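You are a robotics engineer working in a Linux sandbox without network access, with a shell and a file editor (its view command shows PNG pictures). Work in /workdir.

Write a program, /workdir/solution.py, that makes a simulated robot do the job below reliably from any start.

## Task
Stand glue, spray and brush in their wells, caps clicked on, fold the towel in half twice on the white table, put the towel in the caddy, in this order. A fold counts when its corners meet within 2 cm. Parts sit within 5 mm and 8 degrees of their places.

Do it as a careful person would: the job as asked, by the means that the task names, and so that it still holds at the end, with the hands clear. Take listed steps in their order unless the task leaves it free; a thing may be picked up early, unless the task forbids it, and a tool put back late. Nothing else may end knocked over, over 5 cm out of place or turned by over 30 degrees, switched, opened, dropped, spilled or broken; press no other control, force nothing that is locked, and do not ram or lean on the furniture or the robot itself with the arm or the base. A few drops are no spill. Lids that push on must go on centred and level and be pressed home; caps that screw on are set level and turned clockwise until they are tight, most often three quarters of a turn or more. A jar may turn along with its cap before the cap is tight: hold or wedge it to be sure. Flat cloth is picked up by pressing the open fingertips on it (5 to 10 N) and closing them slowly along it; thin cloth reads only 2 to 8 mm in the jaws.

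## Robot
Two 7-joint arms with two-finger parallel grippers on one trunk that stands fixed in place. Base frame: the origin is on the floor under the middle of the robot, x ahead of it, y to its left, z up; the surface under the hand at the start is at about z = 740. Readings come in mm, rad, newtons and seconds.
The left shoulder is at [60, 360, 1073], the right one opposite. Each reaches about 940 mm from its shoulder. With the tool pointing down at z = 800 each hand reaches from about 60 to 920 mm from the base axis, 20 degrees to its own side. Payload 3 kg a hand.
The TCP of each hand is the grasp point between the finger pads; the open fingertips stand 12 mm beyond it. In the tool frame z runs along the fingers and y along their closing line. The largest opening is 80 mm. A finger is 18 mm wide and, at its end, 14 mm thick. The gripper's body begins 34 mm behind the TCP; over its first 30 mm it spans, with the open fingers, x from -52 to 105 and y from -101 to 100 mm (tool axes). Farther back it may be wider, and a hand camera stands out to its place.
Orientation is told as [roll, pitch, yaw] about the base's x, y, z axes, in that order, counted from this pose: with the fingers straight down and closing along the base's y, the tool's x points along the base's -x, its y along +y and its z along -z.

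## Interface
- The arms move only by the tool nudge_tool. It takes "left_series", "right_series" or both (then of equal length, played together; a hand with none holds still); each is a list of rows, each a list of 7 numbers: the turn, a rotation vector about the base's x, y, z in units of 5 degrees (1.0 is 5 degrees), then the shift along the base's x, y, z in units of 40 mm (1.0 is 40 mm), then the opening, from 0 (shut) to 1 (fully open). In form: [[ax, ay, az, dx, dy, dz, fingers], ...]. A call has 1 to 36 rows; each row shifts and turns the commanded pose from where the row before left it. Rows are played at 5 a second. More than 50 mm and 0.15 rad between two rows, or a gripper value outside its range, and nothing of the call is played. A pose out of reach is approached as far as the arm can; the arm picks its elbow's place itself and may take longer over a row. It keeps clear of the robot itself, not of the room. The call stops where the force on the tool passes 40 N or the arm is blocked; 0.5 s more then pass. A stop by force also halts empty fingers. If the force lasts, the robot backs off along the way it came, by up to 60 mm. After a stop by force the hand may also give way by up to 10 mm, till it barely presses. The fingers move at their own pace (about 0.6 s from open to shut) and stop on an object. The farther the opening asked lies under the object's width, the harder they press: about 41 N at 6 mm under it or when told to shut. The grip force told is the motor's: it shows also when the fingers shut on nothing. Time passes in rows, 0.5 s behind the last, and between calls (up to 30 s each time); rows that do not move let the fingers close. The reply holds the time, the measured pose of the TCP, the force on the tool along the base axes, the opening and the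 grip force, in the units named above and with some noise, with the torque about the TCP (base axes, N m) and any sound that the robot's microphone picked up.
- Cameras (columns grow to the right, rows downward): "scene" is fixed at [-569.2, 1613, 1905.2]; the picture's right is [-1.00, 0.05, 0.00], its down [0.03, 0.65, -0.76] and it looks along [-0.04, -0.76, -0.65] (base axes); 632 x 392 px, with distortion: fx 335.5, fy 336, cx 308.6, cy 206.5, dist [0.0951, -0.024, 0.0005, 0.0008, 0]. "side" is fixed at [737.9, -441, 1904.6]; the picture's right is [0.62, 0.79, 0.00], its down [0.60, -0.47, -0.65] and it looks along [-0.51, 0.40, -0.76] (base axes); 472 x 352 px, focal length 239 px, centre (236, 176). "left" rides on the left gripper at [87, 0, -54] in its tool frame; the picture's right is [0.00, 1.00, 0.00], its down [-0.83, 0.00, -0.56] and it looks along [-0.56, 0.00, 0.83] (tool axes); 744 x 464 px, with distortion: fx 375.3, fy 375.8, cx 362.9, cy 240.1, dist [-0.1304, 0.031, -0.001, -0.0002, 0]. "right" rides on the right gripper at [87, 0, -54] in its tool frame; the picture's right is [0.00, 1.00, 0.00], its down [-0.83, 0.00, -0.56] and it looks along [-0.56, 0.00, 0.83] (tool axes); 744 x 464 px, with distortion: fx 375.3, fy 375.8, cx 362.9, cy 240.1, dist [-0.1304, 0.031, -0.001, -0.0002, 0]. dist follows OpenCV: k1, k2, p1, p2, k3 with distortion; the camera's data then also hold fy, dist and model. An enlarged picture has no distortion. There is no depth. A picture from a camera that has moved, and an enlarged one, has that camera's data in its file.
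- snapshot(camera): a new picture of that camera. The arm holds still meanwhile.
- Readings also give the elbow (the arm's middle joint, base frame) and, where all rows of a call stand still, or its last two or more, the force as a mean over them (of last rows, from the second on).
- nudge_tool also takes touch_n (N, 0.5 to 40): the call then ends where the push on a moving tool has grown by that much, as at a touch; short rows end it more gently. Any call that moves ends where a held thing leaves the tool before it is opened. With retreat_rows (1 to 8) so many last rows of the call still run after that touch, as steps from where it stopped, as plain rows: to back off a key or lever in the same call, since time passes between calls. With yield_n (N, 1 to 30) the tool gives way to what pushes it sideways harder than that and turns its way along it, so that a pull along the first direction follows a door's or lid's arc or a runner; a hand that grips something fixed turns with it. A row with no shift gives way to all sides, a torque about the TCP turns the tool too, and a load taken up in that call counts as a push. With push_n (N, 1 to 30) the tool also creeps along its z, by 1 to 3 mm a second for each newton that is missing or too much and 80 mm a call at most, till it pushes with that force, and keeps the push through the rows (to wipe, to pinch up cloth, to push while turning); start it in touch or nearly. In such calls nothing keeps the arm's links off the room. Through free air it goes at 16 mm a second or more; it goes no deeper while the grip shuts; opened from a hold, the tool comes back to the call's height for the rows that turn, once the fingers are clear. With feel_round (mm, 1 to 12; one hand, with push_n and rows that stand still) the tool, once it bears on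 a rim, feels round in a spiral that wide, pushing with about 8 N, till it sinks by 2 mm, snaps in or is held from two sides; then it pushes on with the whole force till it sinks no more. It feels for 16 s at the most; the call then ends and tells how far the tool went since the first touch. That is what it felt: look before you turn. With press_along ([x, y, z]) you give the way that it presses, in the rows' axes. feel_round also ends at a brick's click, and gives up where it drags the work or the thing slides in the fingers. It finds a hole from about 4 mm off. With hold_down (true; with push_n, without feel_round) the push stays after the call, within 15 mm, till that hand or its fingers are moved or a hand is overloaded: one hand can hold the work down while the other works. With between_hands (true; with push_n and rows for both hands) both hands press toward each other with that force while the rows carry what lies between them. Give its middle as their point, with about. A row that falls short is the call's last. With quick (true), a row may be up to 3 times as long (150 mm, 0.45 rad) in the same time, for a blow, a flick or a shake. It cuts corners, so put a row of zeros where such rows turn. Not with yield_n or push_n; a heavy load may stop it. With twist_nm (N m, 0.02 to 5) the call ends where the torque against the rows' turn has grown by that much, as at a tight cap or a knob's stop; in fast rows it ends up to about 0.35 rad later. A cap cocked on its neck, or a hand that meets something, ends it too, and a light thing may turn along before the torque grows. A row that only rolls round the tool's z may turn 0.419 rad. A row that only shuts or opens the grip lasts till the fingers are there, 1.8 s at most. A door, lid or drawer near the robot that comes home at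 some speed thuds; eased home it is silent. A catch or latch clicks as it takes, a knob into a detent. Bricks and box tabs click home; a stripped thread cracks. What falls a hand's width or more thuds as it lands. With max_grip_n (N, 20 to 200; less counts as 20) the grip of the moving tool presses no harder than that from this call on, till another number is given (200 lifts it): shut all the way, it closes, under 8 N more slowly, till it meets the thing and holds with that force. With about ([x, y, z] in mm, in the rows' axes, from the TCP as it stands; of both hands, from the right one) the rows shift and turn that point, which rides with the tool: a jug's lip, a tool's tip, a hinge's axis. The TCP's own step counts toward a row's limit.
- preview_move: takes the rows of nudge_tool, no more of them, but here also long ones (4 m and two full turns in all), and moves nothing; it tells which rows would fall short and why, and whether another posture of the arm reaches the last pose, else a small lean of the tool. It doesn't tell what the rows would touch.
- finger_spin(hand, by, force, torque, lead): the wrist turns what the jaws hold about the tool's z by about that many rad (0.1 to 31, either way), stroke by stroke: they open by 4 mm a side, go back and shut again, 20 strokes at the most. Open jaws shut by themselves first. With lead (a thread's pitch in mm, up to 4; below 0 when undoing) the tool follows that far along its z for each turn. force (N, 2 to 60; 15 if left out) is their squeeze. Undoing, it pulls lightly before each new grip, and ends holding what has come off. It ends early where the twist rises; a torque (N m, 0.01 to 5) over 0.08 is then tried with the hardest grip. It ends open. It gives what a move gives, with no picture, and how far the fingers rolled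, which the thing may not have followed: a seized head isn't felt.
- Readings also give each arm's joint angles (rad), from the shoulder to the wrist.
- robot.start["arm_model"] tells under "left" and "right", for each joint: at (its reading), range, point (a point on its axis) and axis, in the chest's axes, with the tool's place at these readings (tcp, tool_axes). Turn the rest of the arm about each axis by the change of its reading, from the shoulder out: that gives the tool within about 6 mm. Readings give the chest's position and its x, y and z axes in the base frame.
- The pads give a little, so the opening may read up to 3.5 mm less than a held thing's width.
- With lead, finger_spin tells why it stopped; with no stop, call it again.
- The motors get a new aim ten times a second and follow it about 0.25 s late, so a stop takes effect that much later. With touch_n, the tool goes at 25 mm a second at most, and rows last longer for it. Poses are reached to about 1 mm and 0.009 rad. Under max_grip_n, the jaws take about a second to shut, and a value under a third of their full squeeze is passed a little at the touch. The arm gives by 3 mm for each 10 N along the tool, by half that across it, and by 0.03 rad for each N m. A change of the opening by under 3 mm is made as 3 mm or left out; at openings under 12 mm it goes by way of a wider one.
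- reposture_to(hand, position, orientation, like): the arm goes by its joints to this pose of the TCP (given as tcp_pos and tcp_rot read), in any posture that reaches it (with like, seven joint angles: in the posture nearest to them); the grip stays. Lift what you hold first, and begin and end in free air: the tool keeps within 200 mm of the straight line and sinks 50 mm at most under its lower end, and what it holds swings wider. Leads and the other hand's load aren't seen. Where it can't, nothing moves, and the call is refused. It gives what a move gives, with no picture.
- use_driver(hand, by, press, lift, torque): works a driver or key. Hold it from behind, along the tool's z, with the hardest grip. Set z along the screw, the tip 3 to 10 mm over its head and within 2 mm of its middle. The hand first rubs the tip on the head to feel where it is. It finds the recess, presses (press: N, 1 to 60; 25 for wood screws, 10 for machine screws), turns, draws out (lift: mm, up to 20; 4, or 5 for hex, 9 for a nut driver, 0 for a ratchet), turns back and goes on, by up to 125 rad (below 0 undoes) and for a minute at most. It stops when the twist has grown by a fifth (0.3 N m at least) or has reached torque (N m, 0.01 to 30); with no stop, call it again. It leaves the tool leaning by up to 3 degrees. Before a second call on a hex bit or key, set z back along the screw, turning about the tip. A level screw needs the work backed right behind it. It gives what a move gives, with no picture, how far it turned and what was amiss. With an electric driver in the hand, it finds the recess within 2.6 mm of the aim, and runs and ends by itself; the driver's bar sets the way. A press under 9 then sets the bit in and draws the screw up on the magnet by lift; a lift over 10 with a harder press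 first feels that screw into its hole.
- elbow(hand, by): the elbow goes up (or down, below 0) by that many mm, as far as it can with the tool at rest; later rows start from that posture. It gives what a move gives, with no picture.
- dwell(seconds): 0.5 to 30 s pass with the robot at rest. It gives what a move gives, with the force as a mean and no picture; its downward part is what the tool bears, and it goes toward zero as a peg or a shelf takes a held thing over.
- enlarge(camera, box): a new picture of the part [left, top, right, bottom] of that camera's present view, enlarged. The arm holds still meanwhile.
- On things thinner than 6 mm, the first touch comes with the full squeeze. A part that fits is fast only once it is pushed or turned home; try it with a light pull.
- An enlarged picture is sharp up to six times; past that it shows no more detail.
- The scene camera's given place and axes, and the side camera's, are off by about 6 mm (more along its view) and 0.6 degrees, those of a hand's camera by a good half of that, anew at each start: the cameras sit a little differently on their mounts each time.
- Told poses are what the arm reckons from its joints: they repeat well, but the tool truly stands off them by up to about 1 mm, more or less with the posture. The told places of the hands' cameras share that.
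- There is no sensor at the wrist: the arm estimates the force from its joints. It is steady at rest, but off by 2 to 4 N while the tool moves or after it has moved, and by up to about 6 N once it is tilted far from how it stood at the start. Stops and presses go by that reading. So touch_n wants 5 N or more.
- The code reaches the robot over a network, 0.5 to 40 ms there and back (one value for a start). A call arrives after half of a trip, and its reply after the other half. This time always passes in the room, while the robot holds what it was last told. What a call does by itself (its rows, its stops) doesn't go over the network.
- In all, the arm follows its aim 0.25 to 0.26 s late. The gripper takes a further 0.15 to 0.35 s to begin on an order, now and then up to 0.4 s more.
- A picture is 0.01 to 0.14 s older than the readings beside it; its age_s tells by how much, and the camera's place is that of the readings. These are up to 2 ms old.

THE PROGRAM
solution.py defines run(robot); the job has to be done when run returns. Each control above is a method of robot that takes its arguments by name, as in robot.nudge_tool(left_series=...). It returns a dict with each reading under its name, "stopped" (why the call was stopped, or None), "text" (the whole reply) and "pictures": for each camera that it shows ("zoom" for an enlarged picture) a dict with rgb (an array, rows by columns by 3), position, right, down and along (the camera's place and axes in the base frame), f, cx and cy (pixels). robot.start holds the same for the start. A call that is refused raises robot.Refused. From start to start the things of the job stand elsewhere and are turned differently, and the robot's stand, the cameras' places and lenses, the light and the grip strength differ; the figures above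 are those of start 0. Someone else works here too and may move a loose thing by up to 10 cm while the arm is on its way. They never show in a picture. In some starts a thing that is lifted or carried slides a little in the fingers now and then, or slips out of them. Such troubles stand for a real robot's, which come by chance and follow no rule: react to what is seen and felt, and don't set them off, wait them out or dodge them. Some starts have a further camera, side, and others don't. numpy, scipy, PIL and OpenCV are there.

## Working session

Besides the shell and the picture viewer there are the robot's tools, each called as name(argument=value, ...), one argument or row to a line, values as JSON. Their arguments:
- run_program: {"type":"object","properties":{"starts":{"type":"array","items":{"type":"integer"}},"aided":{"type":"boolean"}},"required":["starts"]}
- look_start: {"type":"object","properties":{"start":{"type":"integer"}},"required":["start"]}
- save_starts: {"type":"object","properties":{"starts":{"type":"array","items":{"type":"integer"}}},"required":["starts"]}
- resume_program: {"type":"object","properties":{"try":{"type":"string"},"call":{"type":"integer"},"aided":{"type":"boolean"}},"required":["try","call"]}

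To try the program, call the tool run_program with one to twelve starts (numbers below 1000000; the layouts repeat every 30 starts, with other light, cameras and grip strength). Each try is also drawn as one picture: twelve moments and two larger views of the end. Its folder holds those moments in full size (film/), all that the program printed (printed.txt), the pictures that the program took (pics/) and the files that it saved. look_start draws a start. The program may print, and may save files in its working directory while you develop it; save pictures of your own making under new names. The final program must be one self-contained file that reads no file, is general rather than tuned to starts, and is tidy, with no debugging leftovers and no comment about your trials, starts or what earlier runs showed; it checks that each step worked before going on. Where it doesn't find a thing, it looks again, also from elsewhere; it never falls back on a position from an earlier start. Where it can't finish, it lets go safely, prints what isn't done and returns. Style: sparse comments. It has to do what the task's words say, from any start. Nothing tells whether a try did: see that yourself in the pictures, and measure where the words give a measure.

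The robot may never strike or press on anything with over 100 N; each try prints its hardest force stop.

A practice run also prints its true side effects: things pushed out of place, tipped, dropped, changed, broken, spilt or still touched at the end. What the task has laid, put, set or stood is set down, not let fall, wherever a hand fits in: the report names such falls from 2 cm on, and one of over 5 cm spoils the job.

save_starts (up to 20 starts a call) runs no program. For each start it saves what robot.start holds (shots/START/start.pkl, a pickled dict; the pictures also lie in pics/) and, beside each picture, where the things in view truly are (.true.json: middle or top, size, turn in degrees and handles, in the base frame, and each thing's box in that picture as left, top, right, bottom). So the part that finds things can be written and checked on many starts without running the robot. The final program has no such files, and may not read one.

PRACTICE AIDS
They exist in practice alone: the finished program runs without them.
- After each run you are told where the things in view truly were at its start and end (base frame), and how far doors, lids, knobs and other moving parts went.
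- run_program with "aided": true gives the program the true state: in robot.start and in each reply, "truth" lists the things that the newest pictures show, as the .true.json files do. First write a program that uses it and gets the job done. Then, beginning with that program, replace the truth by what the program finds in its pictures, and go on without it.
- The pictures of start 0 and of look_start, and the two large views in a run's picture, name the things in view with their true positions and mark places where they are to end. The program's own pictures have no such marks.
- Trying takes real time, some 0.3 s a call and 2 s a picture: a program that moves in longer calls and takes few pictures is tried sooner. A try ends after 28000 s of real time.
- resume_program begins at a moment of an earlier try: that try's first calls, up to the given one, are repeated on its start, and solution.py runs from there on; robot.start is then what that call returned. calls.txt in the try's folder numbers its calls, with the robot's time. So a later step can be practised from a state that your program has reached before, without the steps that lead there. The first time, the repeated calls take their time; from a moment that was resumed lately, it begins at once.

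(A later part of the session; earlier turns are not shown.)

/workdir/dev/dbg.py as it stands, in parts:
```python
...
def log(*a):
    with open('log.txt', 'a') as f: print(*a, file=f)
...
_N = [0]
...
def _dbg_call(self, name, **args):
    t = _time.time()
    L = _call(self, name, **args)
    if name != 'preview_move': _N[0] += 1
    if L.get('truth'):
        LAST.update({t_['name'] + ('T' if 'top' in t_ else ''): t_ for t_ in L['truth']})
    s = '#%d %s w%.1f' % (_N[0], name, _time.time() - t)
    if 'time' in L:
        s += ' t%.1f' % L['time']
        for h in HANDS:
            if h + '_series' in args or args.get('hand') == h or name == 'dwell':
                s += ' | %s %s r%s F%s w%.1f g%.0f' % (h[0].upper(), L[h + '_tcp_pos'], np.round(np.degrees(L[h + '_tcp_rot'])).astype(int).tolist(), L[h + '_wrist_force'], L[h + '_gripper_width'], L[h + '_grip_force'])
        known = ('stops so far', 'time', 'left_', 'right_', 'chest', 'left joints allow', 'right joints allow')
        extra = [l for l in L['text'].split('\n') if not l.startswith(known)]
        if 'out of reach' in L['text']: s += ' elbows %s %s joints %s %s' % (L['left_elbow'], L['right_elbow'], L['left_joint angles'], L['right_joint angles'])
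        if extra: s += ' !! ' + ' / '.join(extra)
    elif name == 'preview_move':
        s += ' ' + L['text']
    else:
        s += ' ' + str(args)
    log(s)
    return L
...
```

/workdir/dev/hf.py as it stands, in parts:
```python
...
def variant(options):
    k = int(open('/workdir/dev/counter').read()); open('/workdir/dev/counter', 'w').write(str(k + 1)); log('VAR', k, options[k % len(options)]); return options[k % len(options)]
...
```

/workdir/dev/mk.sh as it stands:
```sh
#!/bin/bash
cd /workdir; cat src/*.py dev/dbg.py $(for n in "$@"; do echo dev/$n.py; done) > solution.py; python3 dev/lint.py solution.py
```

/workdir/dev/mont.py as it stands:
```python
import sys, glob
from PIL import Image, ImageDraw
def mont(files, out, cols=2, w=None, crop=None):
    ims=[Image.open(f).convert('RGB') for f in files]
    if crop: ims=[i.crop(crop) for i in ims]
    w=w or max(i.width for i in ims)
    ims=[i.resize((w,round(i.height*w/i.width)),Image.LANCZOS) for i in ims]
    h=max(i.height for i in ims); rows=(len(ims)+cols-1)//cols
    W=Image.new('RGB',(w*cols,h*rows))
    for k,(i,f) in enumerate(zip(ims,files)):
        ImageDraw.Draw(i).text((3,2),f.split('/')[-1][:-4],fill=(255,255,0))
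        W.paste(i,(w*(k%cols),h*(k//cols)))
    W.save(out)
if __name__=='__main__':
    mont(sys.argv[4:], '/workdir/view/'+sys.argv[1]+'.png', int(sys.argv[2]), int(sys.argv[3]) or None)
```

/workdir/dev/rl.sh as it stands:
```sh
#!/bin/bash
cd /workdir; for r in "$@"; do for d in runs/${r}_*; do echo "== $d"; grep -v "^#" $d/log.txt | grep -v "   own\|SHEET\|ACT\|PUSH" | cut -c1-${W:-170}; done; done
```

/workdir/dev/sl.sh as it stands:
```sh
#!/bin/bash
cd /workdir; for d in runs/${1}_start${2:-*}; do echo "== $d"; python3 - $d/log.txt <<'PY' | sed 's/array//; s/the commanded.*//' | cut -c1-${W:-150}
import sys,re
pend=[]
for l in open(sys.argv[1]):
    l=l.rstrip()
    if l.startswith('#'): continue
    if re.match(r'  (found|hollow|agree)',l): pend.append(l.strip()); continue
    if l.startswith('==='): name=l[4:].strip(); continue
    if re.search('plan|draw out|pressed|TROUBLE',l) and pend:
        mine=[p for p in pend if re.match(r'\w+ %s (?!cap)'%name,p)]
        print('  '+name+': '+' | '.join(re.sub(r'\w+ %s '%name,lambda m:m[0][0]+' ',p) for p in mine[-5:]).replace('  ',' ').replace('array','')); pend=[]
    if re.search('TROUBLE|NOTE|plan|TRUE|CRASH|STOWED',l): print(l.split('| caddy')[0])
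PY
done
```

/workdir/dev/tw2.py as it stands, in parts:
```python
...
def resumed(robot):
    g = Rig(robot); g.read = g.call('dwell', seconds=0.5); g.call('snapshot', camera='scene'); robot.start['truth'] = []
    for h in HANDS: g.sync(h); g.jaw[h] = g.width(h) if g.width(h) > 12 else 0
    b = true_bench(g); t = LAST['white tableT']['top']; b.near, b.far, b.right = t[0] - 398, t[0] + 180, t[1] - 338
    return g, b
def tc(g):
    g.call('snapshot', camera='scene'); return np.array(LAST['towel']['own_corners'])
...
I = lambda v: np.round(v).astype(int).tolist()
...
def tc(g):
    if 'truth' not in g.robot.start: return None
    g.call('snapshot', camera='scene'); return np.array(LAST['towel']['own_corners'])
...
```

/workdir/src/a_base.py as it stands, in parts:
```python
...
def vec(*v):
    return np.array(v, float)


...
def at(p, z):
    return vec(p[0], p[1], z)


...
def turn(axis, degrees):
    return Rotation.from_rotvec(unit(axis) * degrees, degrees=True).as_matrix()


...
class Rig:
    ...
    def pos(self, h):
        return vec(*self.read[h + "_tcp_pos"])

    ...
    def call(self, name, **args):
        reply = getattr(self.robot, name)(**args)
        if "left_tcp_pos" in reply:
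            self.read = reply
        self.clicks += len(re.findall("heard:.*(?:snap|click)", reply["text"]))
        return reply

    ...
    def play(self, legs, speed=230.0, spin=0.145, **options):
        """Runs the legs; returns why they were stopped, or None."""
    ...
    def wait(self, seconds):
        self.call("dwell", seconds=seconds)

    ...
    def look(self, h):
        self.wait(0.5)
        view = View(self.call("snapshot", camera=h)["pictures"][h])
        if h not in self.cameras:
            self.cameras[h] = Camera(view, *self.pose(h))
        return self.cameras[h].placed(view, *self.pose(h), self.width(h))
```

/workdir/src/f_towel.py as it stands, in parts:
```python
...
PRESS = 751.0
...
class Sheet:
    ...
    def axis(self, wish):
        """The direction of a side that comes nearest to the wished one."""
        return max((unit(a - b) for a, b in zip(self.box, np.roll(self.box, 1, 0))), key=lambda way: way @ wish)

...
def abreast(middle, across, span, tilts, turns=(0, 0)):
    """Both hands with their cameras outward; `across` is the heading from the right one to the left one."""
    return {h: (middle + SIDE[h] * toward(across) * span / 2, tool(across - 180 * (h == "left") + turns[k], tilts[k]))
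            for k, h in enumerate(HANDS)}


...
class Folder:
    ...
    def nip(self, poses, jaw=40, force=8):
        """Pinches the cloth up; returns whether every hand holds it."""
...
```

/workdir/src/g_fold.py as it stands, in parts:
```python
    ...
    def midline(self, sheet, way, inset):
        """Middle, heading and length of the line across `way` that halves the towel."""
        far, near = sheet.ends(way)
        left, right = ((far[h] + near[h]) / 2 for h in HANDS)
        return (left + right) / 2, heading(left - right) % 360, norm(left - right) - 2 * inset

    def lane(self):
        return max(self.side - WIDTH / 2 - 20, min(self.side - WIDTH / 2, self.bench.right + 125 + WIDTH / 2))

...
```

run_program(
  starts=[3,7,10,16,17,21,22,25],
  aided=true,
)

```text
start 3: the program ran to its end; ended at 724 s after 574 calls; force stops 0; side effects: none; picture: runs/088_start3/film.png
truly, at the start (base frame, mm): glue stick middle [478.0, 104.0, 786.0], turned 8.0 degrees; bed spray middle [357.0, 88.0, 792.0], turned 8.0 degrees; nozzle brush middle [432.0, -21.0, 752.0], turned 98.0 degrees; spray cap middle [486.0, 45.0, 760.0], turned 8.0 degrees; towel middle [467.0, -154.0, 767.0], its own corners [[417.0, -163.0, 741.0], [473.0, -250.0, 748.0], [400.0, -206.0, 777.0], [476.0, -37.0, 745.0]], 20% lying open; white table top [646.0, -233.0, 740.0], turned -90.0 degrees; caddy top [424.0, 41.0, 744.0], turned 8.0 degrees; caddy middle [420.0, 71.0, 756.0], turned 8.0 degrees; fan carrier middle [636.0, 589.0, 764.0], turned 0.0 degrees
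truly, at the end (base frame, mm): glue stick middle [335.0, 175.0, 786.0], turned 8.0 degrees; bed spray middle [405.0, 184.0, 792.0], turned 8.0 degrees; nozzle brush middle [474.0, 193.0, 795.0], turned -40.0 degrees; glue cap middle [414.0, 44.0, 757.0], turned -157.0 degrees; spray cap middle [405.0, 184.0, 830.0], turned 8.0 degrees; towel middle [466.0, -154.0, 767.0], its own corners [[417.0, -163.0, 741.0], [473.0, -250.0, 748.0], [400.0, -206.0, 777.0], [476.0, -37.0, 745.0]], 20% lying open; white table top [646.0, -233.0, 740.0], turned -90.0 degrees; caddy top [424.0, 42.0, 744.0], turned 8.0 degrees; folded teal t-shirt middle [461.0, -691.0, 771.0], turned -89.0 degrees; folded teal t-shirt middle [470.0, -687.0, 750.0], turned -91.0 degrees; caddy middle [420.0, 72.0, 756.0], turned 8.0 degrees

start 7: the program ran to its end; ended at 473 s after 351 calls; force stops 0; side effects: none; picture: runs/088_start7/film.png
truly, at the start (base frame, mm): glue stick middle [396.0, 247.0, 786.0], turned 165.0 degrees; bed spray middle [513.0, 215.0, 792.0], turned 165.0 degrees; nozzle brush middle [487.0, 345.0, 752.0], turned -105.0 degrees; glue cap middle [529.0, 273.0, 757.0], turned 165.0 degrees; spray cap middle [411.0, 305.0, 760.0], turned 165.0 degrees; towel middle [466.0, -181.0, 764.0], its own corners [[390.0, -194.0, 743.0], [476.0, -263.0, 741.0], [424.0, -212.0, 795.0], [479.0, -82.0, 741.0]], 23% lying open; white table top [646.0, -183.0, 740.0], turned -90.0 degrees; caddy top [470.0, 284.0, 744.0], turned 165.0 degrees; caddy middle [462.0, 255.0, 756.0], turned 165.0 degrees
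truly, at the end (base frame, mm): glue stick middle [500.0, 127.0, 786.0], turned 165.0 degrees; bed spray middle [432.0, 147.0, 792.0], turned 164.0 degrees; nozzle brush middle [366.0, 166.0, 795.0], turned 165.0 degrees; glue cap middle [500.0, 127.0, 822.0], turned 168.0 degrees; spray cap middle [432.0, 147.0, 830.0], turned 166.0 degrees; towel middle [565.0, -199.0, 743.0], its own corners [[524.0, -42.0, 741.0], [497.0, -336.0, 751.0], [490.0, -351.0, 758.0], [490.0, -43.0, 747.0]], 50% lying open; white table top [646.0, -183.0, 740.0], turned -90.0 degrees; caddy top [470.0, 284.0, 744.0], turned 165.0 degrees; caddy middle [462.0, 255.0, 756.0], turned 165.0 degrees

start 10: the program ran to its end; ended at 478 s after 351 calls; force stops 0; side effects: none; picture: runs/088_start10/film.png
truly, at the start (base frame, mm): glue stick middle [441.0, 255.0, 786.0], turned 174.0 degrees; bed spray middle [563.0, 242.0, 792.0], turned 174.0 degrees; nozzle brush middle [517.0, 366.0, 752.0], turned -96.0 degrees; glue cap middle [569.0, 301.0, 757.0], turned 174.0 degrees; spray cap middle [448.0, 315.0, 760.0], turned 174.0 degrees; towel middle [415.0, -184.0, 766.0], its own corners [[367.0, -192.0, 743.0], [422.0, -284.0, 741.0], [340.0, -222.0, 761.0], [466.0, -83.0, 741.0]], 18% lying open; white table top [646.0, -183.0, 740.0], turned -90.0 degrees; caddy top [509.0, 303.0, 744.0], turned 174.0 degrees; fan carrier middle [636.0, 639.0, 764.0], turned 0.0 degrees; caddy middle [506.0, 273.0, 756.0], turned 174.0 degrees
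truly, at the end (base frame, mm): glue stick middle [563.0, 154.0, 786.0], turned 159.0 degrees; bed spray middle [493.0, 162.0, 792.0], turned 174.0 degrees; nozzle brush middle [422.0, 169.0, 795.0], turned 172.0 degrees; glue cap middle [563.0, 154.0, 822.0], turned 173.0 degrees; spray cap middle [493.0, 162.0, 830.0], turned 158.0 degrees; towel middle [551.0, -160.0, 742.0], its own corners [[697.0, -326.0, 750.0], [386.0, -302.0, 741.0], [405.0, 9.0, 741.0], [689.0, -34.0, 741.0]], 98% lying open; white table top [646.0, -183.0, 740.0], turned -90.0 degrees; caddy top [509.0, 303.0, 744.0], turned 174.0 degrees; winder leaflet middle [935.0, -293.0, 873.0], turned -90.0 degrees; caddy middle [506.0, 273.0, 756.0], turned 174.0 degrees; box leaflet middle [935.0, 157.0, 873.0], turned -90.0 degrees; teal t-shirt middle [750.0, -652.0, 775.0], its own corners (two of the hem, then the upper outer ends) [[775.0, -712.0, 741.0], [727.0, -661.0, 741.0], [761.0, -544.0, 741.0], [789.0, -628.0, 741.0]], the middle of its top edge [772.0, -636.0, 816.0], 17% lying open; folded teal t-shirt middle [470.0, -637.0, 750.0], turned -91.0 degrees; folded teal t-shirt middle [461.0, -641.0, 771.0], turned -89.0 degrees

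start 16: the program ran to its end; ended at 447 s after 332 calls; force stops 0; side effects: none; picture: runs/088_start16/film.png
truly, at the start (base frame, mm): glue stick middle [534.0, 142.0, 786.0], turned -14.0 degrees; bed spray middle [416.0, 172.0, 792.0], turned -14.0 degrees; nozzle brush middle [445.0, 43.0, 752.0], turned 76.0 degrees; glue cap middle [401.0, 114.0, 757.0], turned -14.0 degrees; spray cap middle [519.0, 84.0, 760.0], turned -14.0 degrees; towel middle [436.0, -273.0, 767.0], its own corners [[382.0, -262.0, 749.0], [417.0, -354.0, 759.0], [372.0, -283.0, 803.0], [485.0, -183.0, 743.0]], 21% lying open; white table top [646.0, -283.0, 740.0], turned -90.0 degrees; caddy top [461.0, 104.0, 744.0], turned -14.0 degrees; caddy middle [468.0, 133.0, 756.0], turned -14.0 degrees; fan carrier middle [636.0, 539.0, 764.0], turned 0.0 degrees
truly, at the end (base frame, mm): glue stick middle [428.0, 260.0, 786.0], turned -14.0 degrees; bed spray middle [495.0, 242.0, 792.0], turned -14.0 degrees; nozzle brush middle [563.0, 225.0, 795.0], turned -180.0 degrees; glue cap middle [428.0, 260.0, 822.0], turned -15.0 degrees; spray cap middle [495.0, 242.0, 830.0], turned -15.0 degrees; towel middle [567.0, -247.0, 743.0], its own corners [[495.0, -89.0, 751.0], [495.0, -398.0, 768.0], [522.0, -403.0, 741.0], [509.0, -111.0, 753.0]], 53% lying open; white table top [646.0, -283.0, 740.0], turned -90.0 degrees; caddy top [461.0, 104.0, 744.0], turned -14.0 degrees; caddy middle [468.0, 133.0, 756.0], turned -14.0 degrees; fan carrier middle [636.0, 539.0, 764.0], turned 0.0 degrees

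start 17: the program ran to its end; ended at 390 s after 292 calls; force stops 0; side effects: none; picture: runs/088_start17/film.png
truly, at the start (base frame, mm): glue stick middle [558.0, 129.0, 786.0], turned 156.0 degrees; bed spray middle [669.0, 79.0, 792.0], turned 156.0 degrees; nozzle brush middle [664.0, 211.0, 752.0], turned -114.0 degrees; glue cap middle [694.0, 133.0, 757.0], turned 156.0 degrees; spray cap middle [583.0, 184.0, 760.0], turned 156.0 degrees; towel middle [550.0, -275.0, 766.0], its own corners [[497.0, -282.0, 744.0], [554.0, -375.0, 748.0], [475.0, -305.0, 762.0], [602.0, -170.0, 741.0]], 19% lying open; white table top [746.0, -283.0, 740.0], turned -90.0 degrees; caddy top [637.0, 154.0, 744.0], turned 156.0 degrees; caddy middle [625.0, 126.0, 756.0], turned 156.0 degrees
truly, at the end (base frame, mm): glue stick middle [642.0, -6.0, 786.0], turned 141.0 degrees; bed spray middle [578.0, 24.0, 792.0], turned 156.0 degrees; nozzle brush middle [515.0, 52.0, 795.0], turned 155.0 degrees; glue cap middle [642.0, -6.0, 822.0], turned 155.0 degrees; spray cap middle [578.0, 24.0, 830.0], turned 155.0 degrees; towel middle [566.0, -324.0, 743.0], its own corners [[495.0, -165.0, 741.0], [520.0, -465.0, 741.0], [493.0, -482.0, 755.0], [492.0, -169.0, 741.0]], 51% lying open; white table top [746.0, -283.0, 740.0], turned -90.0 degrees; caddy top [637.0, 154.0, 744.0], turned 156.0 degrees; caddy middle [625.0, 126.0, 756.0], turned 156.0 degrees

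start 21: the program ran to its end; ended at 340 s after 271 calls; force stops 0; side effects: none; picture: runs/088_start21/film.png
truly, at the start (base frame, mm): glue stick middle [458.0, 105.0, 786.0], turned -127.0 degrees; bed spray middle [531.0, 203.0, 792.0], turned -127.0 degrees; nozzle brush middle [401.0, 226.0, 752.0], turned -37.0 degrees; glue cap middle [483.0, 239.0, 757.0], turned -127.0 degrees; spray cap middle [410.0, 141.0, 760.0], turned -127.0 degrees; towel middle [437.0, -252.0, 765.0], its own corners [[384.0, -249.0, 747.0], [430.0, -352.0, 750.0], [395.0, -250.0, 803.0], [493.0, -167.0, 741.0]], 21% lying open; white table top [646.0, -233.0, 740.0], turned -90.0 degrees; caddy top [451.0, 188.0, 744.0], turned -127.0 degrees; caddy middle [475.0, 170.0, 756.0], turned -127.0 degrees; fan carrier middle [636.0, 589.0, 764.0], turned 0.0 degrees; winder leaflet middle [935.0, -343.0, 873.0], turned -90.0 degrees
truly, at the end (base frame, mm): glue stick middle [608.0, 159.0, 786.0], turned -128.0 degrees; bed spray middle [566.0, 103.0, 792.0], turned -127.0 degrees; nozzle brush middle [524.0, 47.0, 795.0], turned 172.0 degrees; glue cap middle [608.0, 159.0, 822.0], turned -112.0 degrees; spray cap middle [566.0, 103.0, 830.0], turned -127.0 degrees; towel middle [566.0, -287.0, 743.0], its own corners [[492.0, -129.0, 743.0], [490.0, -446.0, 742.0], [497.0, -443.0, 741.0], [497.0, -129.0, 741.0]], 49% lying open; white table top [646.0, -233.0, 740.0], turned -90.0 degrees; caddy top [451.0, 188.0, 744.0], turned -127.0 degrees; caddy middle [475.0, 170.0, 756.0], turned -127.0 degrees; fan carrier middle [636.0, 589.0, 764.0], turned 0.0 degrees

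start 22: the program ran to its end; ended at 428 s after 326 calls; force stops 0; side effects: none; picture: runs/088_start22/film.png
truly, at the start (base frame, mm): glue stick middle [559.0, 316.0, 786.0], turned 84.0 degrees; bed spray middle [546.0, 195.0, 792.0], turned 84.0 degrees; nozzle brush middle [669.0, 242.0, 752.0], turned 174.0 degrees; glue cap middle [606.0, 189.0, 757.0], turned 84.0 degrees; spray cap middle [618.0, 310.0, 760.0], turned 84.0 degrees; towel middle [452.0, -137.0, 764.0], its own corners [[407.0, -148.0, 746.0], [473.0, -219.0, 754.0], [385.0, -176.0, 741.0], [451.0, -22.0, 741.0]], 18% lying open; white table top [646.0, -183.0, 740.0], turned -90.0 degrees; caddy top [607.0, 249.0, 744.0], turned 84.0 degrees; winder leaflet middle [935.0, -293.0, 873.0], turned -90.0 degrees; caddy middle [577.0, 252.0, 756.0], turned 84.0 degrees; fan carrier middle [636.0, 639.0, 764.0], turned 0.0 degrees; box leaflet middle [935.0, 157.0, 873.0], turned -90.0 degrees
truly, at the end (base frame, mm): glue stick middle [457.0, 195.0, 786.0], turned 83.0 degrees; bed spray middle [465.0, 264.0, 792.0], turned 84.0 degrees; nozzle brush middle [473.0, 333.0, 795.0], turned -20.0 degrees; glue cap middle [457.0, 195.0, 822.0], turned 85.0 degrees; spray cap middle [465.0, 264.0, 830.0], turned 84.0 degrees; towel middle [568.0, -136.0, 744.0], its own corners [[496.0, -291.0, 754.0], [526.0, -292.0, 741.0], [526.0, 25.0, 741.0], [491.0, 17.0, 741.0]], 50% lying open; white table top [646.0, -183.0, 740.0], turned -90.0 degrees; caddy top [607.0, 249.0, 744.0], turned 84.0 degrees; caddy middle [577.0, 252.0, 756.0], turned 84.0 degrees

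start 25: the program ran to its end; ended at 315 s after 270 calls; force stops 0; side effects: none; picture: runs/088_start25/film.png
truly, at the start (base frame, mm): glue stick middle [488.0, 141.0, 786.0], turned -99.0 degrees; bed spray middle [507.0, 261.0, 792.0], turned -99.0 degrees; nozzle brush middle [381.0, 221.0, 752.0], turned -9.0 degrees; glue cap middle [448.0, 271.0, 757.0], turned -99.0 degrees; spray cap middle [429.0, 150.0, 760.0], turned -99.0 degrees; towel middle [466.0, -269.0, 766.0], its own corners [[411.0, -282.0, 751.0], [486.0, -359.0, 741.0], [409.0, -321.0, 782.0], [427.0, -164.0, 741.0]], 20% lying open; white table top [646.0, -233.0, 740.0], turned -90.0 degrees; caddy top [443.0, 211.0, 744.0], turned -99.0 degrees; caddy middle [473.0, 206.0, 756.0], turned -99.0 degrees; fan carrier middle [636.0, 589.0, 764.0], turned 0.0 degrees; winder leaflet middle [935.0, -343.0, 873.0], turned -90.0 degrees
truly, at the end (base frame, mm): glue stick middle [596.0, 258.0, 786.0], turned -84.0 degrees; bed spray middle [584.0, 188.0, 792.0], turned -99.0 degrees; nozzle brush middle [573.0, 121.0, 795.0], turned 170.0 degrees; glue cap middle [596.0, 258.0, 822.0], turned -85.0 degrees; spray cap middle [584.0, 188.0, 830.0], turned -99.0 degrees; towel middle [566.0, -210.0, 744.0], its own corners [[490.0, -362.0, 741.0], [526.0, -366.0, 741.0], [493.0, -53.0, 741.0], [492.0, -51.0, 745.0]], 49% lying open; white table top [646.0, -233.0, 740.0], turned -90.0 degrees; caddy top [443.0, 211.0, 744.0], turned -99.0 degrees; caddy middle [473.0, 206.0, 756.0], turned -99.0 degrees; fan carrier middle [636.0, 589.0, 764.0], turned 0.0 degrees
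```

```bash
cd /workdir; W=200 bash dev/sl.sh 088 3 | sed -n 6,24p; for s in 7 10 16 17 21 22 25; do echo "== $s"; grep -v "^#" runs/088_start$s/log.txt | grep "TROUBLE\|NOTE\|CRASH\|STOWED\|FLAT\|STRIP\|^SHEET\|^MID\|^NIP" | cut -c1-200 | awk '/^NIP/{last=$0; next} /^SHEET/{printf "%s ", $4; next} /^STRIP top|CRASH/{print last} {print}'; done
```

```text
  brush: a 0.76 [417. -25.  8.] | f (([431.1, -23.6, 751.6]), 90, 7)
  plan direct left [-172.  -15.    0.] [-83.  75.  -0.]
TROUBLE the left hand was stopped on its way: stopped in row 24 (left hand): the held thing left the tool; 
   TRUE brush [460.0, 128.0, 771.0] tilt 69 yaw -153.0 
  brush: a 0.76 [466. 117. 120. 13. 20. -15.] | f (([459.7, 128.8, 769.5]), 70, 120) | a 0.76 [468. 118. 478. 12. 18. 70.] | f (([461.7, 129.5, 767.9]), 72, 118)
NOTE draw out brush
  brush: a 0.88 [463. 105. 482.  9. 18.  0.] | f (([455.8, 116.3, 764.9]), 72, 122)
  plan indirect right [122.   0.   0.] [ 2. 18.  0.]
  brush: a 0.65 [376. -5.  2.] | f (([389.8, -4.5, 751.6]), 90, 2)
  plan direct left [-178.  -15.    0.] [47. 75. -0.]
NOTE felt 16.3
  brush: a 0.8 [487. 167. 170.] | f (([473.5, 169.7, 779.6]), 90, 170) | a 0.86 [488. 167. 170.] | f (([473.9, 169.4, 779.6]), 90, 170)
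  plan indirect left [-10.  12.   0.] [-190.   12.    0.]
  glue cap: a 0.84 [363. 26.] | h 1 0.85 0.01 | h 1 0.83 -0.04 | f (([363.3, 26.5, 757.4]), 0, 0)
NOTE draw out glue cap
  glue cap: h -1 0.3 0.32 | f (([398.7, 25.5, 757. ]), 90, -2) | a 0.96 [399. 26. -2.] | h -1 0.58 0.66 | f (([398.6, 25.8, 757. ]), 90, -2)
NOTE draw out glue cap
  glue cap: f (([430.4, 20.3, 757.4]), 180, -90) | a 0.86 [433. 21.] | h 1 0.82 1.17 | h 1 0.88 1.24 | f (([432.5, 21.5, 757.4]), 180, -90)
NOTE draw out glue cap
== 7
NOTE slid [ -1.   0. -16.] 2
STOWED at call 154 177.6
0.22 0.40 0.37 0.15 0.43 0.38 0.45 0.99 FLAT at call 302
MID [557, -219, 0] 91 277 ([-2, 3, 744], [[710, -64, 749], [715, -369, 741], [399, -371, 742], [398, -60, 745]]) [True, True]
NIP {'l': 6.6, 'r': 8.0} [(2.3, 35.7), (2.3, 35.7)]
STRIP top-bottom [[-34, -1, 6], [-7, -15, 7]]
0.51 STRIP at call 322
== 10
STOWED at call 153 176.9
0.17 0.57 0.94 0.98 0.99 0.99 0.98 0.98 NIP {'l': 12.6, 'r': 2.5} [(3.1, 6.3), (2.4, 36.7)]
CRASH eback (most recent call last): |   File "solution.py", line 1832, in run |     try: main(robot) |          ~~~~^^^^^^^ |   File "solution.py", line 1855, in main |     f = Folder(b); s = f.sprea
== 16
STOWED at call 153 178.1
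0.20 0.50 0.82 0.98 0.98 0.98 1.00 FLAT at call 283
MID [550, -231, 0] 87 282 ([3, 0, 747], [[403, -64, 743], [390, -376, 755], [700, -397, 750], [717, -88, 741]]) [True, True]
NIP {'l': 5.2, 'r': 6.7} [(2.2, 43.5), (2.2, 43.9)]
STRIP top-bottom [[-14, 22, -2], [-27, 5, 27]]
0.50 STRIP at call 303
== 17
NOTE desync left [-3.  4. -9.]
NOTE desync left [ 1. -1.  9.]
STOWED at call 154 179.2
0.18 0.41 0.84 0.96 0.99 FLAT at call 245
MID [548, -323, 0] 87 280 ([-3, 4, 745], [[710, -171, 747], [692, -479, 750], [382, -470, 741], [395, -158, 741]]) [True, True]
NIP {'l': 4.8, 'r': 7.1} [(2.5, 29.4), (2.8, 6.3)]
STRIP top-bottom [[-3, -4, 0], [-27, -17, 14]]
0.51 STRIP at call 265
== 21
NOTE felt -0.5
STOWED at call 158 189.6
0.21 0.50 0.86 0.99 FLAT at call 225
MID [540, -275, 0] 84 279 ([-4, -1, 744], [[396, -104, 741], [366, -420, 741], [680, -442, 741], [703, -138, 754]]) [True, True]
NIP {'l': 5.1, 'r': 5.4} [(2.2, 40.3), (2.2, 40.0)]
STRIP top-bottom [[-5, 0, 2], [-7, -3, 1]]
0.51 STRIP at call 245
== 22
NOTE felt 1.7
STOWED at call 166 194.5
0.17 0.39 0.29 0.36 0.67 0.97 FLAT at call 275
MID [547, -139, 0] 89 280 ([-4, 2, 746], [[385, -291, 744], [695, -293, 751], [701, 20, 750], [389, 17, 741]]) [True, True]
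NIP {'l': 6.8, 'r': 5.6} [(2.3, 32.2), (2.3, 32.4)]
STRIP top-bottom [[-35, -8, 0], [-30, 1, 13]]
0.50 STRIP at call 295
== 25
NOTE desync left [-6.  4. -4.]
STOWED at call 173 206.8
0.19 0.44 0.98 FLAT at call 219
MID [548, -205, 0] 87 279 ([-1, 3, 745], [[382, -349, 741], [693, -366, 752], [713, -59, 744], [399, -35, 744]]) [True, True]
NIP {'l': 3.7, 'r': 6.5} [(2.3, 38.2), (2.3, 38.5)]
STRIP top-bottom [[-1, 2, 4], [-36, 4, 0]]
0.51 STRIP at call 239
```

```bash
cd /workdir; cat > dev/e49.py <<'EOF'
def prof(g, note, c0, h='left'):
    c = tc(g); o = sorted(range(4), key=lambda k: (c0[k, 1] < c0[:, 1].mean(), c0[k, 0]))
    log('P', note, 'L near,far R near,far', [I([c[k, 0], c[k, 2] - 740]) for k in o], 'hand', I(g.pos('left')))
    z = g.call('snapshot', camera=h)['pictures'][h]['rgb']; cv2.imwrite('pic_%03d_%s.png' % (_N[0], note), z[60:, 100:640, ::-1])
def main(robot):
    g, b = resumed(robot); f = Folder(b); c0 = tc(g); f.place = c0.mean(0); s = f.look()
    middle, across, span = f.midline(s, s.axis(vec(1, 0, 0)), 16)
    f.nip(abreast(at(middle, PRESS), across, span, (0, 0)), 44)
    g.play([abreast(at(middle, 930), across, span, (0, 0))], speed=110); prof(g, 'up', c0)
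    x0, y = f.start + 30, f.lane()
    g.play([abreast(vec(x0, y, 930), 90, span, (0, 0))], speed=150); g.wait(1); prof(g, 'hang', c0)
    for a, z in ((40, 895), (60, 883), (80, 872), (100, 860), (140, 830), (180, 800), (230, 760)):
        g.play([abreast(vec(x0 + a, y, z), 90, span, (0, 0))], speed=120); prof(g, 'a%d' % a, c0)
EOF
bash dev/mk.sh tw2 hf e40b e49; sed -n 274,276p runs/088_start22/calls.txt; grep -n "FLAT" -B4 runs/088_start22/log.txt | cut -c1-100
```

```text
NO ATTR held setter 913
274 349.1 s nudge_tool
275 350.3 s nudge_tool
276 351.4 s nudge_tool
492-#274 dwell w0.6 t400.1 | L [429.7, 280.5, 999.4] r[0, 0, -90] F[0.8, -1.6, 1.1] w79.8 g0 | R [52
493-#275 snapshot w0.8 {'camera': 'right'}
494-   own [[385, -291, 744], [695, -293, 751], [701, 20, 750], [389, 17, 741]] open 0.99 top 757.0 
495-SHEET 6 area 0.97 [314. 320.] [ 542. -139.] [ 5.  6.  2. 10.]
496:FLAT at call 275
```

resume_program(
  try="088_start22",
  call=275,
  aided=true,
)

```text
start 22: the program ran to its end; ended at 387 s after 41 calls; force stops 0; side effects: bed towel is still touched; picture: runs/089_start22/film.png
truly, at the start (base frame, mm): glue stick middle [559.0, 316.0, 786.0], turned 84.0 degrees; bed spray middle [546.0, 195.0, 792.0], turned 84.0 degrees; nozzle brush middle [669.0, 242.0, 752.0], turned 174.0 degrees; glue cap middle [606.0, 189.0, 757.0], turned 84.0 degrees; spray cap middle [618.0, 310.0, 760.0], turned 84.0 degrees; towel middle [452.0, -137.0, 764.0], its own corners [[407.0, -148.0, 746.0], [473.0, -219.0, 754.0], [385.0, -176.0, 741.0], [451.0, -22.0, 741.0]], 18% lying open; white table top [646.0, -183.0, 740.0], turned -90.0 degrees; caddy top [607.0, 249.0, 744.0], turned 84.0 degrees; winder leaflet middle [935.0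, -293.0, 873.0], turned -90.0 degrees; caddy middle [577.0, 252.0, 756.0], turned 84.0 degrees; fan carrier middle [636.0, 639.0, 764.0], turned 0.0 degrees; box leaflet middle [935.0, 157.0, 873.0], turned -90.0 degrees
truly, at the end (base frame, mm): glue stick middle [457.0, 195.0, 786.0], turned 83.0 degrees; bed spray middle [465.0, 264.0, 792.0], turned 84.0 degrees; nozzle brush middle [473.0, 333.0, 795.0], turned -20.0 degrees; glue cap middle [457.0, 195.0, 822.0], turned 85.0 degrees; spray cap middle [465.0, 264.0, 830.0], turned 84.0 degrees; towel middle [552.0, -230.0, 755.0], its own corners [[615.0, -212.0, 741.0], [499.0, -270.0, 763.0], [529.0, -342.0, 742.0], [526.0, -108.0, 750.0]], 27% lying open; white table top [646.0, -183.0, 740.0], turned -90.0 degrees; caddy top [607.0, 249.0, 744.0], turned 84.0 degrees; caddy middle [577.0, 252.0, 756.0], turned 84.0 degrees; winder leaflet middle [935.0, -293.0, 873.0], turned -90.0 degrees; box leaflet middle [935.0, 157.0, 873.0], turned -90.0 degrees; teal t-shirt middle [750.0, -652.0, 775.0], its own corners (two of the hem, then the upper outer ends) [[774.0, -712.0, 741.0], [727.0, -662.0, 741.0], [760.0, -545.0, 741.0], [789.0, -628.0, 741.0]], the middle of its top edge [772.0, -636.0, 816.0], 17% lying open; folded teal t-shirt middle [461.0, -641.0, 771.0], turned -89.0 degrees
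```

```bash
cd /workdir; sed -i "s/    if name != 'preview_move': _N\[0\] += 1/    _N[0] += 1/" dev/dbg.py; for s in 7 10 16 17 21 22 25; do awk -v s=$s '/^#/{n++} /at call/{printf "%s:%s=%d ", s, $1, n} END{print ""}' runs/088_start$s/log.txt; done; grep -c . runs/088_start22/calls.txt; grep -c "^#" runs/088_start22/log.txt; awk '$2==400.1' runs/088_start22/calls.txt; bash dev/mk.sh tw2 hf e40b e49
```

```text
7:STOWED=177 7:FLAT=331 7:STRIP=351 
10:STOWED=176 10:CRASH=351 
16:STOWED=176 16:FLAT=312 16:STRIP=332 
17:STOWED=177 17:FLAT=272 17:STRIP=292 
21:STOWED=181 21:FLAT=251 21:STRIP=271 
22:STOWED=192 22:FLAT=306 22:STRIP=326 
25:STOWED=202 25:FLAT=250 25:STRIP=270 
326
326
305 400.1 s dwell
306 400.1 s snapshot
NO ATTR held setter 913
```

resume_program(
  try="088_start22",
  call=306,
  aided=true,
)

```text
start 22: the program ran to its end; ended at 425 s after 39 calls; force stops 0; side effects: bed towel is still touched; picture: runs/090_start22/film.png
truly, at the start (base frame, mm): glue stick middle [559.0, 316.0, 786.0], turned 84.0 degrees; bed spray middle [546.0, 195.0, 792.0], turned 84.0 degrees; nozzle brush middle [669.0, 242.0, 752.0], turned 174.0 degrees; glue cap middle [606.0, 189.0, 757.0], turned 84.0 degrees; spray cap middle [618.0, 310.0, 760.0], turned 84.0 degrees; towel middle [452.0, -137.0, 764.0], its own corners [[407.0, -148.0, 746.0], [473.0, -219.0, 754.0], [385.0, -176.0, 741.0], [451.0, -22.0, 741.0]], 18% lying open; white table top [646.0, -183.0, 740.0], turned -90.0 degrees; caddy top [607.0, 249.0, 744.0], turned 84.0 degrees; winder leaflet middle [935.0, -293.0, 873.0], turned -90.0 degrees; caddy middle [577.0, 252.0, 756.0], turned 84.0 degrees; fan carrier middle [636.0, 639.0, 764.0], turned 0.0 degrees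; box leaflet middle [935.0, 157.0, 873.0], turned -90.0 degrees
truly, at the end (base frame, mm): glue stick middle [457.0, 195.0, 786.0], turned 83.0 degrees; bed spray middle [465.0, 264.0, 792.0], turned 84.0 degrees; nozzle brush middle [473.0, 333.0, 795.0], turned -20.0 degrees; glue cap middle [457.0, 195.0, 822.0], turned 85.0 degrees; spray cap middle [465.0, 264.0, 830.0], turned 84.0 degrees; towel middle [566.0, -131.0, 744.0], its own corners [[492.0, -288.0, 748.0], [525.0, -287.0, 741.0], [526.0, 31.0, 741.0], [491.0, 23.0, 741.0]], 49% lying open; white table top [646.0, -183.0, 740.0], turned -90.0 degrees; caddy top [607.0, 249.0, 744.0], turned 84.0 degrees; caddy middle [577.0, 252.0, 756.0], turned 84.0 degrees; winder leaflet middle [935.0, -293.0, 873.0], turned -90.0 degrees; box leaflet middle [935.0, 157.0, 873.0], turned -90.0 degrees; folded teal t-shirt middle [469.0, -637.0, 750.0], turned -91.0 degrees; teal t-shirt middle [750.0, -652.0, 775.0], its own corners (two of the hem, then the upper outer ends) [[774.0, -712.0, 741.0], [727.0, -662.0, 741.0], [760.0, -545.0, 741.0], [789.0, -628.0, 741.0]], the middle of its top edge [772.0, -636.0, 816.0], 17% lying open; folded teal t-shirt middle [461.0, -641.0, 771.0], turned -89.0 degrees
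```

```bash
cd /workdir; bash dev/rl.sh 090; python3 dev/mont.py a 3 480 runs/090_start22/pic_*.png
```

```text
== runs/090_start22
NIP {'l': 4.8, 'r': 7.4} [(2.3, 32.1), (2.3, 31.9)]
P up L near,far R near,far [[555, 39], [562, 36], [538, 37], [559, 41]] hand [549, 1, 930]
P hang L near,far R near,far [[414, 40], [423, 39], [405, 37], [424, 41]] hand [402, 6, 930]
P a40 L near,far R near,far [[447, 5], [458, 2], [449, 3], [469, 7]] hand [442, 7, 894]
P a60 L near,far R near,far [[438, 4], [474, 1], [453, 1], [490, 1]] hand [462, 6, 884]
P a80 L near,far R near,far [[438, 2], [474, 1], [431, 1], [491, 1]] hand [482, 6, 872]
P a100 L near,far R near,far [[441, 1], [474, 1], [431, 1], [491, 3]] hand [503, 7, 860]
P a140 L near,far R near,far [[443, 1], [480, 1], [439, 13], [502, 1]] hand [542, 6, 830]
P a180 L near,far R near,far [[457, 1], [493, 1], [463, 11], [495, 1]] hand [581, 6, 800]
P a230 L near,far R near,far [[491, 1], [525, 1], [492, 9], [525, 1]] hand [631, 6, 761]
```

View /workdir/view/a.png

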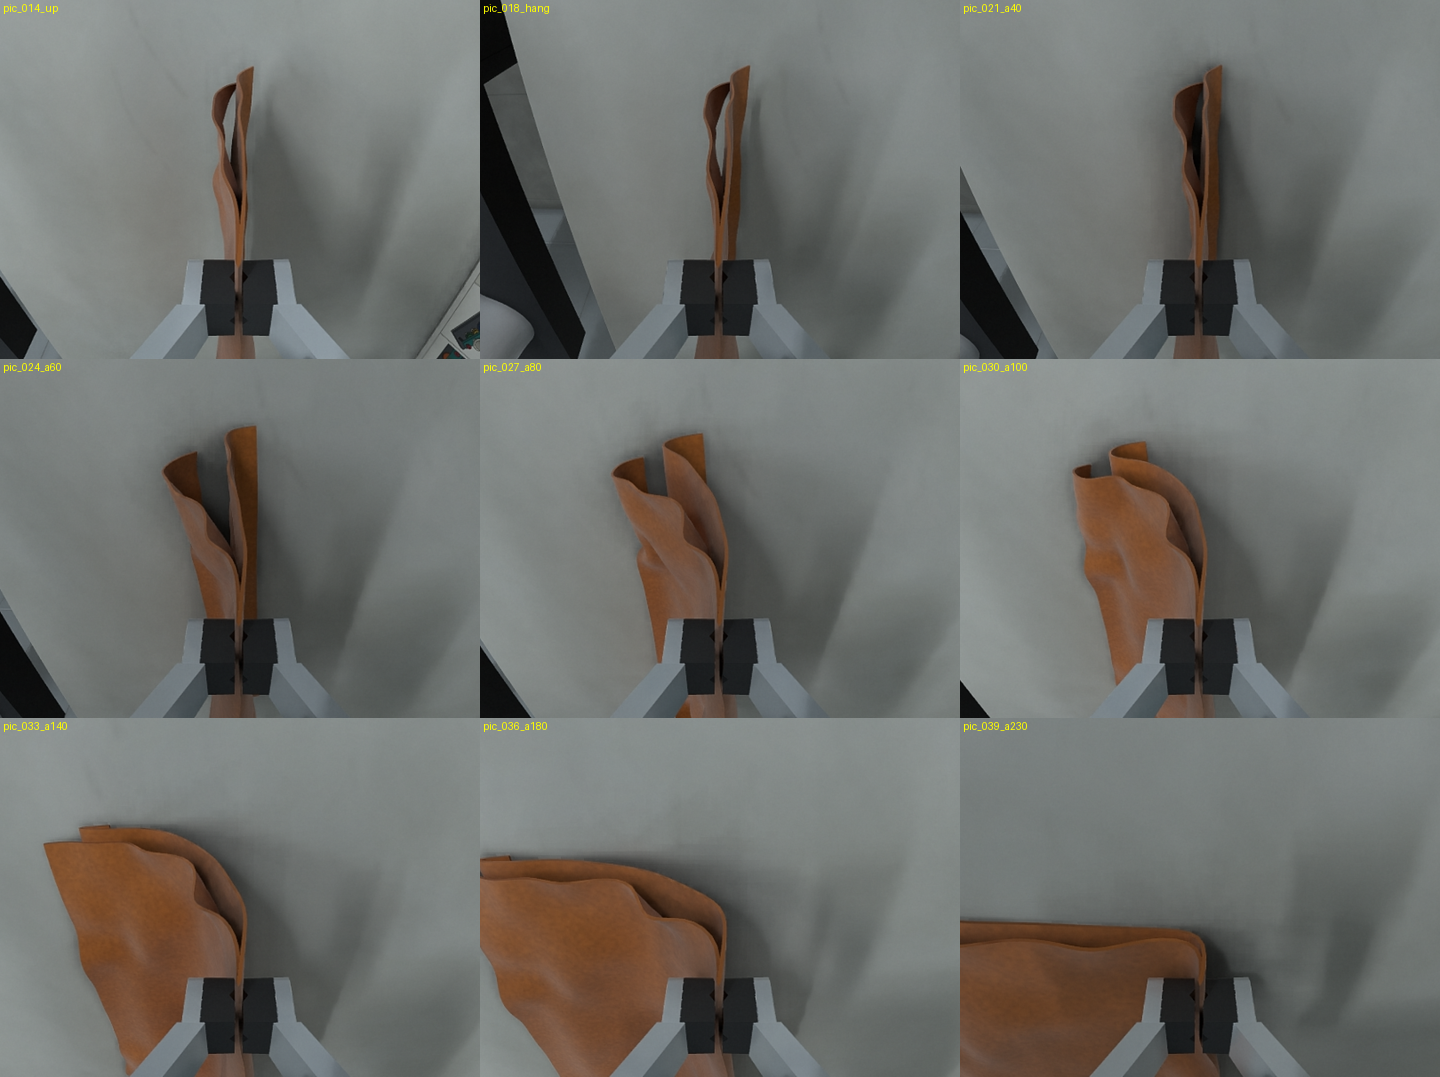

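```bash
cd /workdir; cat > dev/e49.py <<'EOF'
def prof(g, note, c0, h='left', pic=True):
    c = tc(g); o = sorted(range(4), key=lambda k: (c0[k, 1] < c0[:, 1].mean(), c0[k, 0]))
    log('P', note, 'L near,far R near,far', [I([c[k, 0], c[k, 2] - 740]) for k in o], 'hand', I(g.pos('left')))
    if pic: z = g.call('snapshot', camera=h)['pictures'][h]['rgb']; cv2.imwrite('pic_%03d_%s.png' % (_N[0], note), z[60:, 100:640, ::-1])
V = ['edge', 'drag']
def main(robot):
    v = variant(V)
    g, b = resumed(robot); f = Folder(b); c0 = tc(g); f.place = c0.mean(0); s = f.look()
    middle, across, span = f.midline(s, s.axis(vec(1, 0, 0)), 16)
    f.nip(abreast(at(middle, PRESS), across, span, (0, 0)), 44)
    g.play([abreast(at(middle, 930), across, span, (0, 0))], speed=110)
    y, E = f.lane(), b.near
    def P(x, z, roll): return {h: (p, turn((0, 1, 0), roll) @ axes) for h, (p, axes) in abreast(vec(x, y, z), 90, span, (0, 0)).items()}
    if v == 'edge':
        g.play([P(420, 930, 20), P(E - 10, 930, 45)], speed=150); prof(g, 'hang', c0)
        path = [(E - 10, 825, 45), (E + 50, 820, 45), (E + 110, 815, 45), (E + 150, 810, 40), (560, 795, 20), (610, 770, 5), (632, 760, 0)]
    else:
        g.play([P(372, 930, 0)], speed=150); g.wait(1); prof(g, 'hang', c0)
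        path = [(390, 897, 0), (450, 887, 0), (510, 875, 0), (560, 845, 0), (600, 805, 0), (640, 770, 0), (660, 760, 0)]
    for p in path:
        stop = g.play([P(*p)], speed=120); prof(g, 'x%d' % p[0] + str(stop or ''), c0)
EOF
echo 0 > dev/counter; bash dev/mk.sh tw2 hf e40b e49
```

```text
NO ATTR held setter 913
```

resume_program(
  try="088_start22",
  call=306,
  aided=true,
)

```text
start 22: the program ran to its end; ended at 430 s after 36 calls; force stops 0; side effects: bed towel is still touched; picture: runs/091_start22/film.png
truly, at the start (base frame, mm): glue stick middle [559.0, 316.0, 786.0], turned 84.0 degrees; bed spray middle [546.0, 195.0, 792.0], turned 84.0 degrees; nozzle brush middle [669.0, 242.0, 752.0], turned 174.0 degrees; glue cap middle [606.0, 189.0, 757.0], turned 84.0 degrees; spray cap middle [618.0, 310.0, 760.0], turned 84.0 degrees; towel middle [452.0, -137.0, 764.0], its own corners [[407.0, -148.0, 746.0], [473.0, -219.0, 754.0], [385.0, -176.0, 741.0], [451.0, -22.0, 741.0]], 18% lying open; white table top [646.0, -183.0, 740.0], turned -90.0 degrees; caddy top [607.0, 249.0, 744.0], turned 84.0 degrees; winder leaflet middle [935.0, -293.0, 873.0], turned -90.0 degrees; caddy middle [577.0, 252.0, 756.0], turned 84.0 degrees; fan carrier middle [636.0, 639.0, 764.0], turned 0.0 degrees; box leaflet middle [935.0, 157.0, 873.0], turned -90.0 degrees
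truly, at the end (base frame, mm): glue stick middle [457.0, 195.0, 786.0], turned 83.0 degrees; bed spray middle [465.0, 264.0, 792.0], turned 84.0 degrees; nozzle brush middle [473.0, 333.0, 795.0], turned -20.0 degrees; glue cap middle [457.0, 195.0, 822.0], turned 85.0 degrees; spray cap middle [465.0, 264.0, 830.0], turned 84.0 degrees; towel middle [565.0, -130.0, 743.0], its own corners [[495.0, -286.0, 748.0], [492.0, -287.0, 741.0], [491.0, 32.0, 741.0], [492.0, 22.0, 743.0]], 49% lying open; white table top [646.0, -183.0, 740.0], turned -90.0 degrees; caddy top [607.0, 249.0, 744.0], turned 84.0 degrees; caddy middle [577.0, 252.0, 756.0], turned 84.0 degrees; winder leaflet middle [935.0, -293.0, 873.0], turned -90.0 degrees; box leaflet middle [935.0, 157.0, 873.0], turned -90.0 degrees; teal t-shirt middle [750.0, -652.0, 775.0], its own corners (two of the hem, then the upper outer ends) [[774.0, -712.0, 741.0], [727.0, -662.0, 741.0], [760.0, -545.0, 741.0], [789.0, -628.0, 741.0]], the middle of its top edge [772.0, -636.0, 816.0], 17% lying open
```

resume_program(
  try="088_start22",
  call=306,
  aided=true,
)

```text
start 22: the program ran to its end; ended at 429 s after 37 calls; force stops 0; side effects: bed towel is still touched; picture: runs/092_start22/film.png
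truly, at the start (base frame, mm): glue stick middle [559.0, 316.0, 786.0], turned 84.0 degrees; bed spray middle [546.0, 195.0, 792.0], turned 84.0 degrees; nozzle brush middle [669.0, 242.0, 752.0], turned 174.0 degrees; glue cap middle [606.0, 189.0, 757.0], turned 84.0 degrees; spray cap middle [618.0, 310.0, 760.0], turned 84.0 degrees; towel middle [452.0, -137.0, 764.0], its own corners [[407.0, -148.0, 746.0], [473.0, -219.0, 754.0], [385.0, -176.0, 741.0], [451.0, -22.0, 741.0]], 18% lying open; white table top [646.0, -183.0, 740.0], turned -90.0 degrees; caddy top [607.0, 249.0, 744.0], turned 84.0 degrees; winder leaflet middle [935.0, -293.0, 873.0], turned -90.0 degrees; caddy middle [577.0, 252.0, 756.0], turned 84.0 degrees; fan carrier middle [636.0, 639.0, 764.0], turned 0.0 degrees; box leaflet middle [935.0, 157.0, 873.0], turned -90.0 degrees
truly, at the end (base frame, mm): glue stick middle [457.0, 195.0, 786.0], turned 83.0 degrees; bed spray middle [465.0, 264.0, 792.0], turned 84.0 degrees; nozzle brush middle [473.0, 333.0, 795.0], turned -20.0 degrees; glue cap middle [457.0, 195.0, 822.0], turned 85.0 degrees; spray cap middle [465.0, 264.0, 830.0], turned 84.0 degrees; towel middle [595.0, -130.0, 744.0], its own corners [[520.0, -288.0, 743.0], [553.0, -286.0, 741.0], [554.0, 31.0, 741.0], [520.0, 24.0, 741.0]], 49% lying open; white table top [646.0, -183.0, 740.0], turned -90.0 degrees; caddy top [607.0, 249.0, 744.0], turned 84.0 degrees; winder leaflet middle [935.0, -293.0, 873.0], turned -90.0 degrees; caddy middle [577.0, 252.0, 756.0], turned 84.0 degrees; box leaflet middle [935.0, 157.0, 873.0], turned -90.0 degrees; teal t-shirt middle [750.0, -652.0, 775.0], its own corners (two of the hem, then the upper outer ends) [[774.0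, -712.0, 741.0], [727.0, -662.0, 741.0], [760.0, -545.0, 741.0], [789.0, -628.0, 741.0]], the middle of its top edge [772.0, -636.0, 816.0], 17% lying open; folded teal t-shirt middle [469.0, -637.0, 750.0], turned -91.0 degrees; folded teal t-shirt middle [461.0, -641.0, 771.0], turned -89.0 degrees
```

```bash
cd /workdir; W=250 bash dev/rl.sh 091 092; python3 dev/mont.py a 4 400 runs/091_start22/pic_*.png runs/092_start22/pic_*.png
```

```text
== runs/091_start22
VAR 0 edge
NIP {'l': 6.8, 'r': 7.4} [(2.3, 32.7), (3.0, 5.1)]
P hang L near,far R near,far [[214, 50], [224, 39], [204, 50], [228, 44]] hand [238, 8, 929]
P x238 L near,far R near,far [[230, -54], [246, -65], [226, -56], [247, -60]] hand [238, 8, 824]
P x298 L near,far R near,far [[246, -52], [254, -57], [234, -52], [257, -54]] hand [298, 8, 820]
P x358 L near,far R near,far [[235, -5], [236, -11], [234, 9], [238, -12]] hand [358, 8, 814]
P x398 L near,far R near,far [[274, 3], [273, 1], [280, 10], [277, 1]] hand [399, 8, 810]
P x560 L near,far R near,far [[434, 3], [432, 1], [435, 9], [432, 1]] hand [560, 7, 795]
P x610 L near,far R near,far [[474, 3], [473, 1], [475, 8], [472, 1]] hand [611, 8, 770]
P x632 L near,far R near,far [[492, 3], [491, 1], [495, 8], [492, 1]] hand [632, 8, 760]
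== runs/092_start22
VAR 1 drag
NIP {'l': 5.1, 'r': 6.3} [(2.3, 31.6), (3.0, 5.1)]
P hang L near,far R near,far [[382, 39], [392, 38], [376, 38], [396, 42]] hand [372, 8, 930]
P x390 L near,far R near,far [[402, 7], [409, 5], [394, 5], [413, 9]] hand [390, 8, 897]
P x450 L near,far R near,far [[408, 1], [453, 1], [415, 5], [460, 2]] hand [451, 8, 888]
P x510 L near,far R near,far [[448, 1], [487, 1], [451, 4], [494, 1]] hand [510, 8, 875]
P x560 L near,far R near,far [[470, 1], [504, 1], [470, 7], [505, 1]] hand [560, 8, 845]
P x600 L near,far R near,far [[481, 1], [516, 1], [479, 10], [514, 1]] hand [600, 7, 806]
P x640 L near,far R near,far [[508, 1], [542, 1], [503, 8], [538, 1]] hand [640, 8, 771]
P x660 L near,far R near,far [[520, 1], [554, 1], [520, 3], [553, 1]] hand [660, 8, 761]
```

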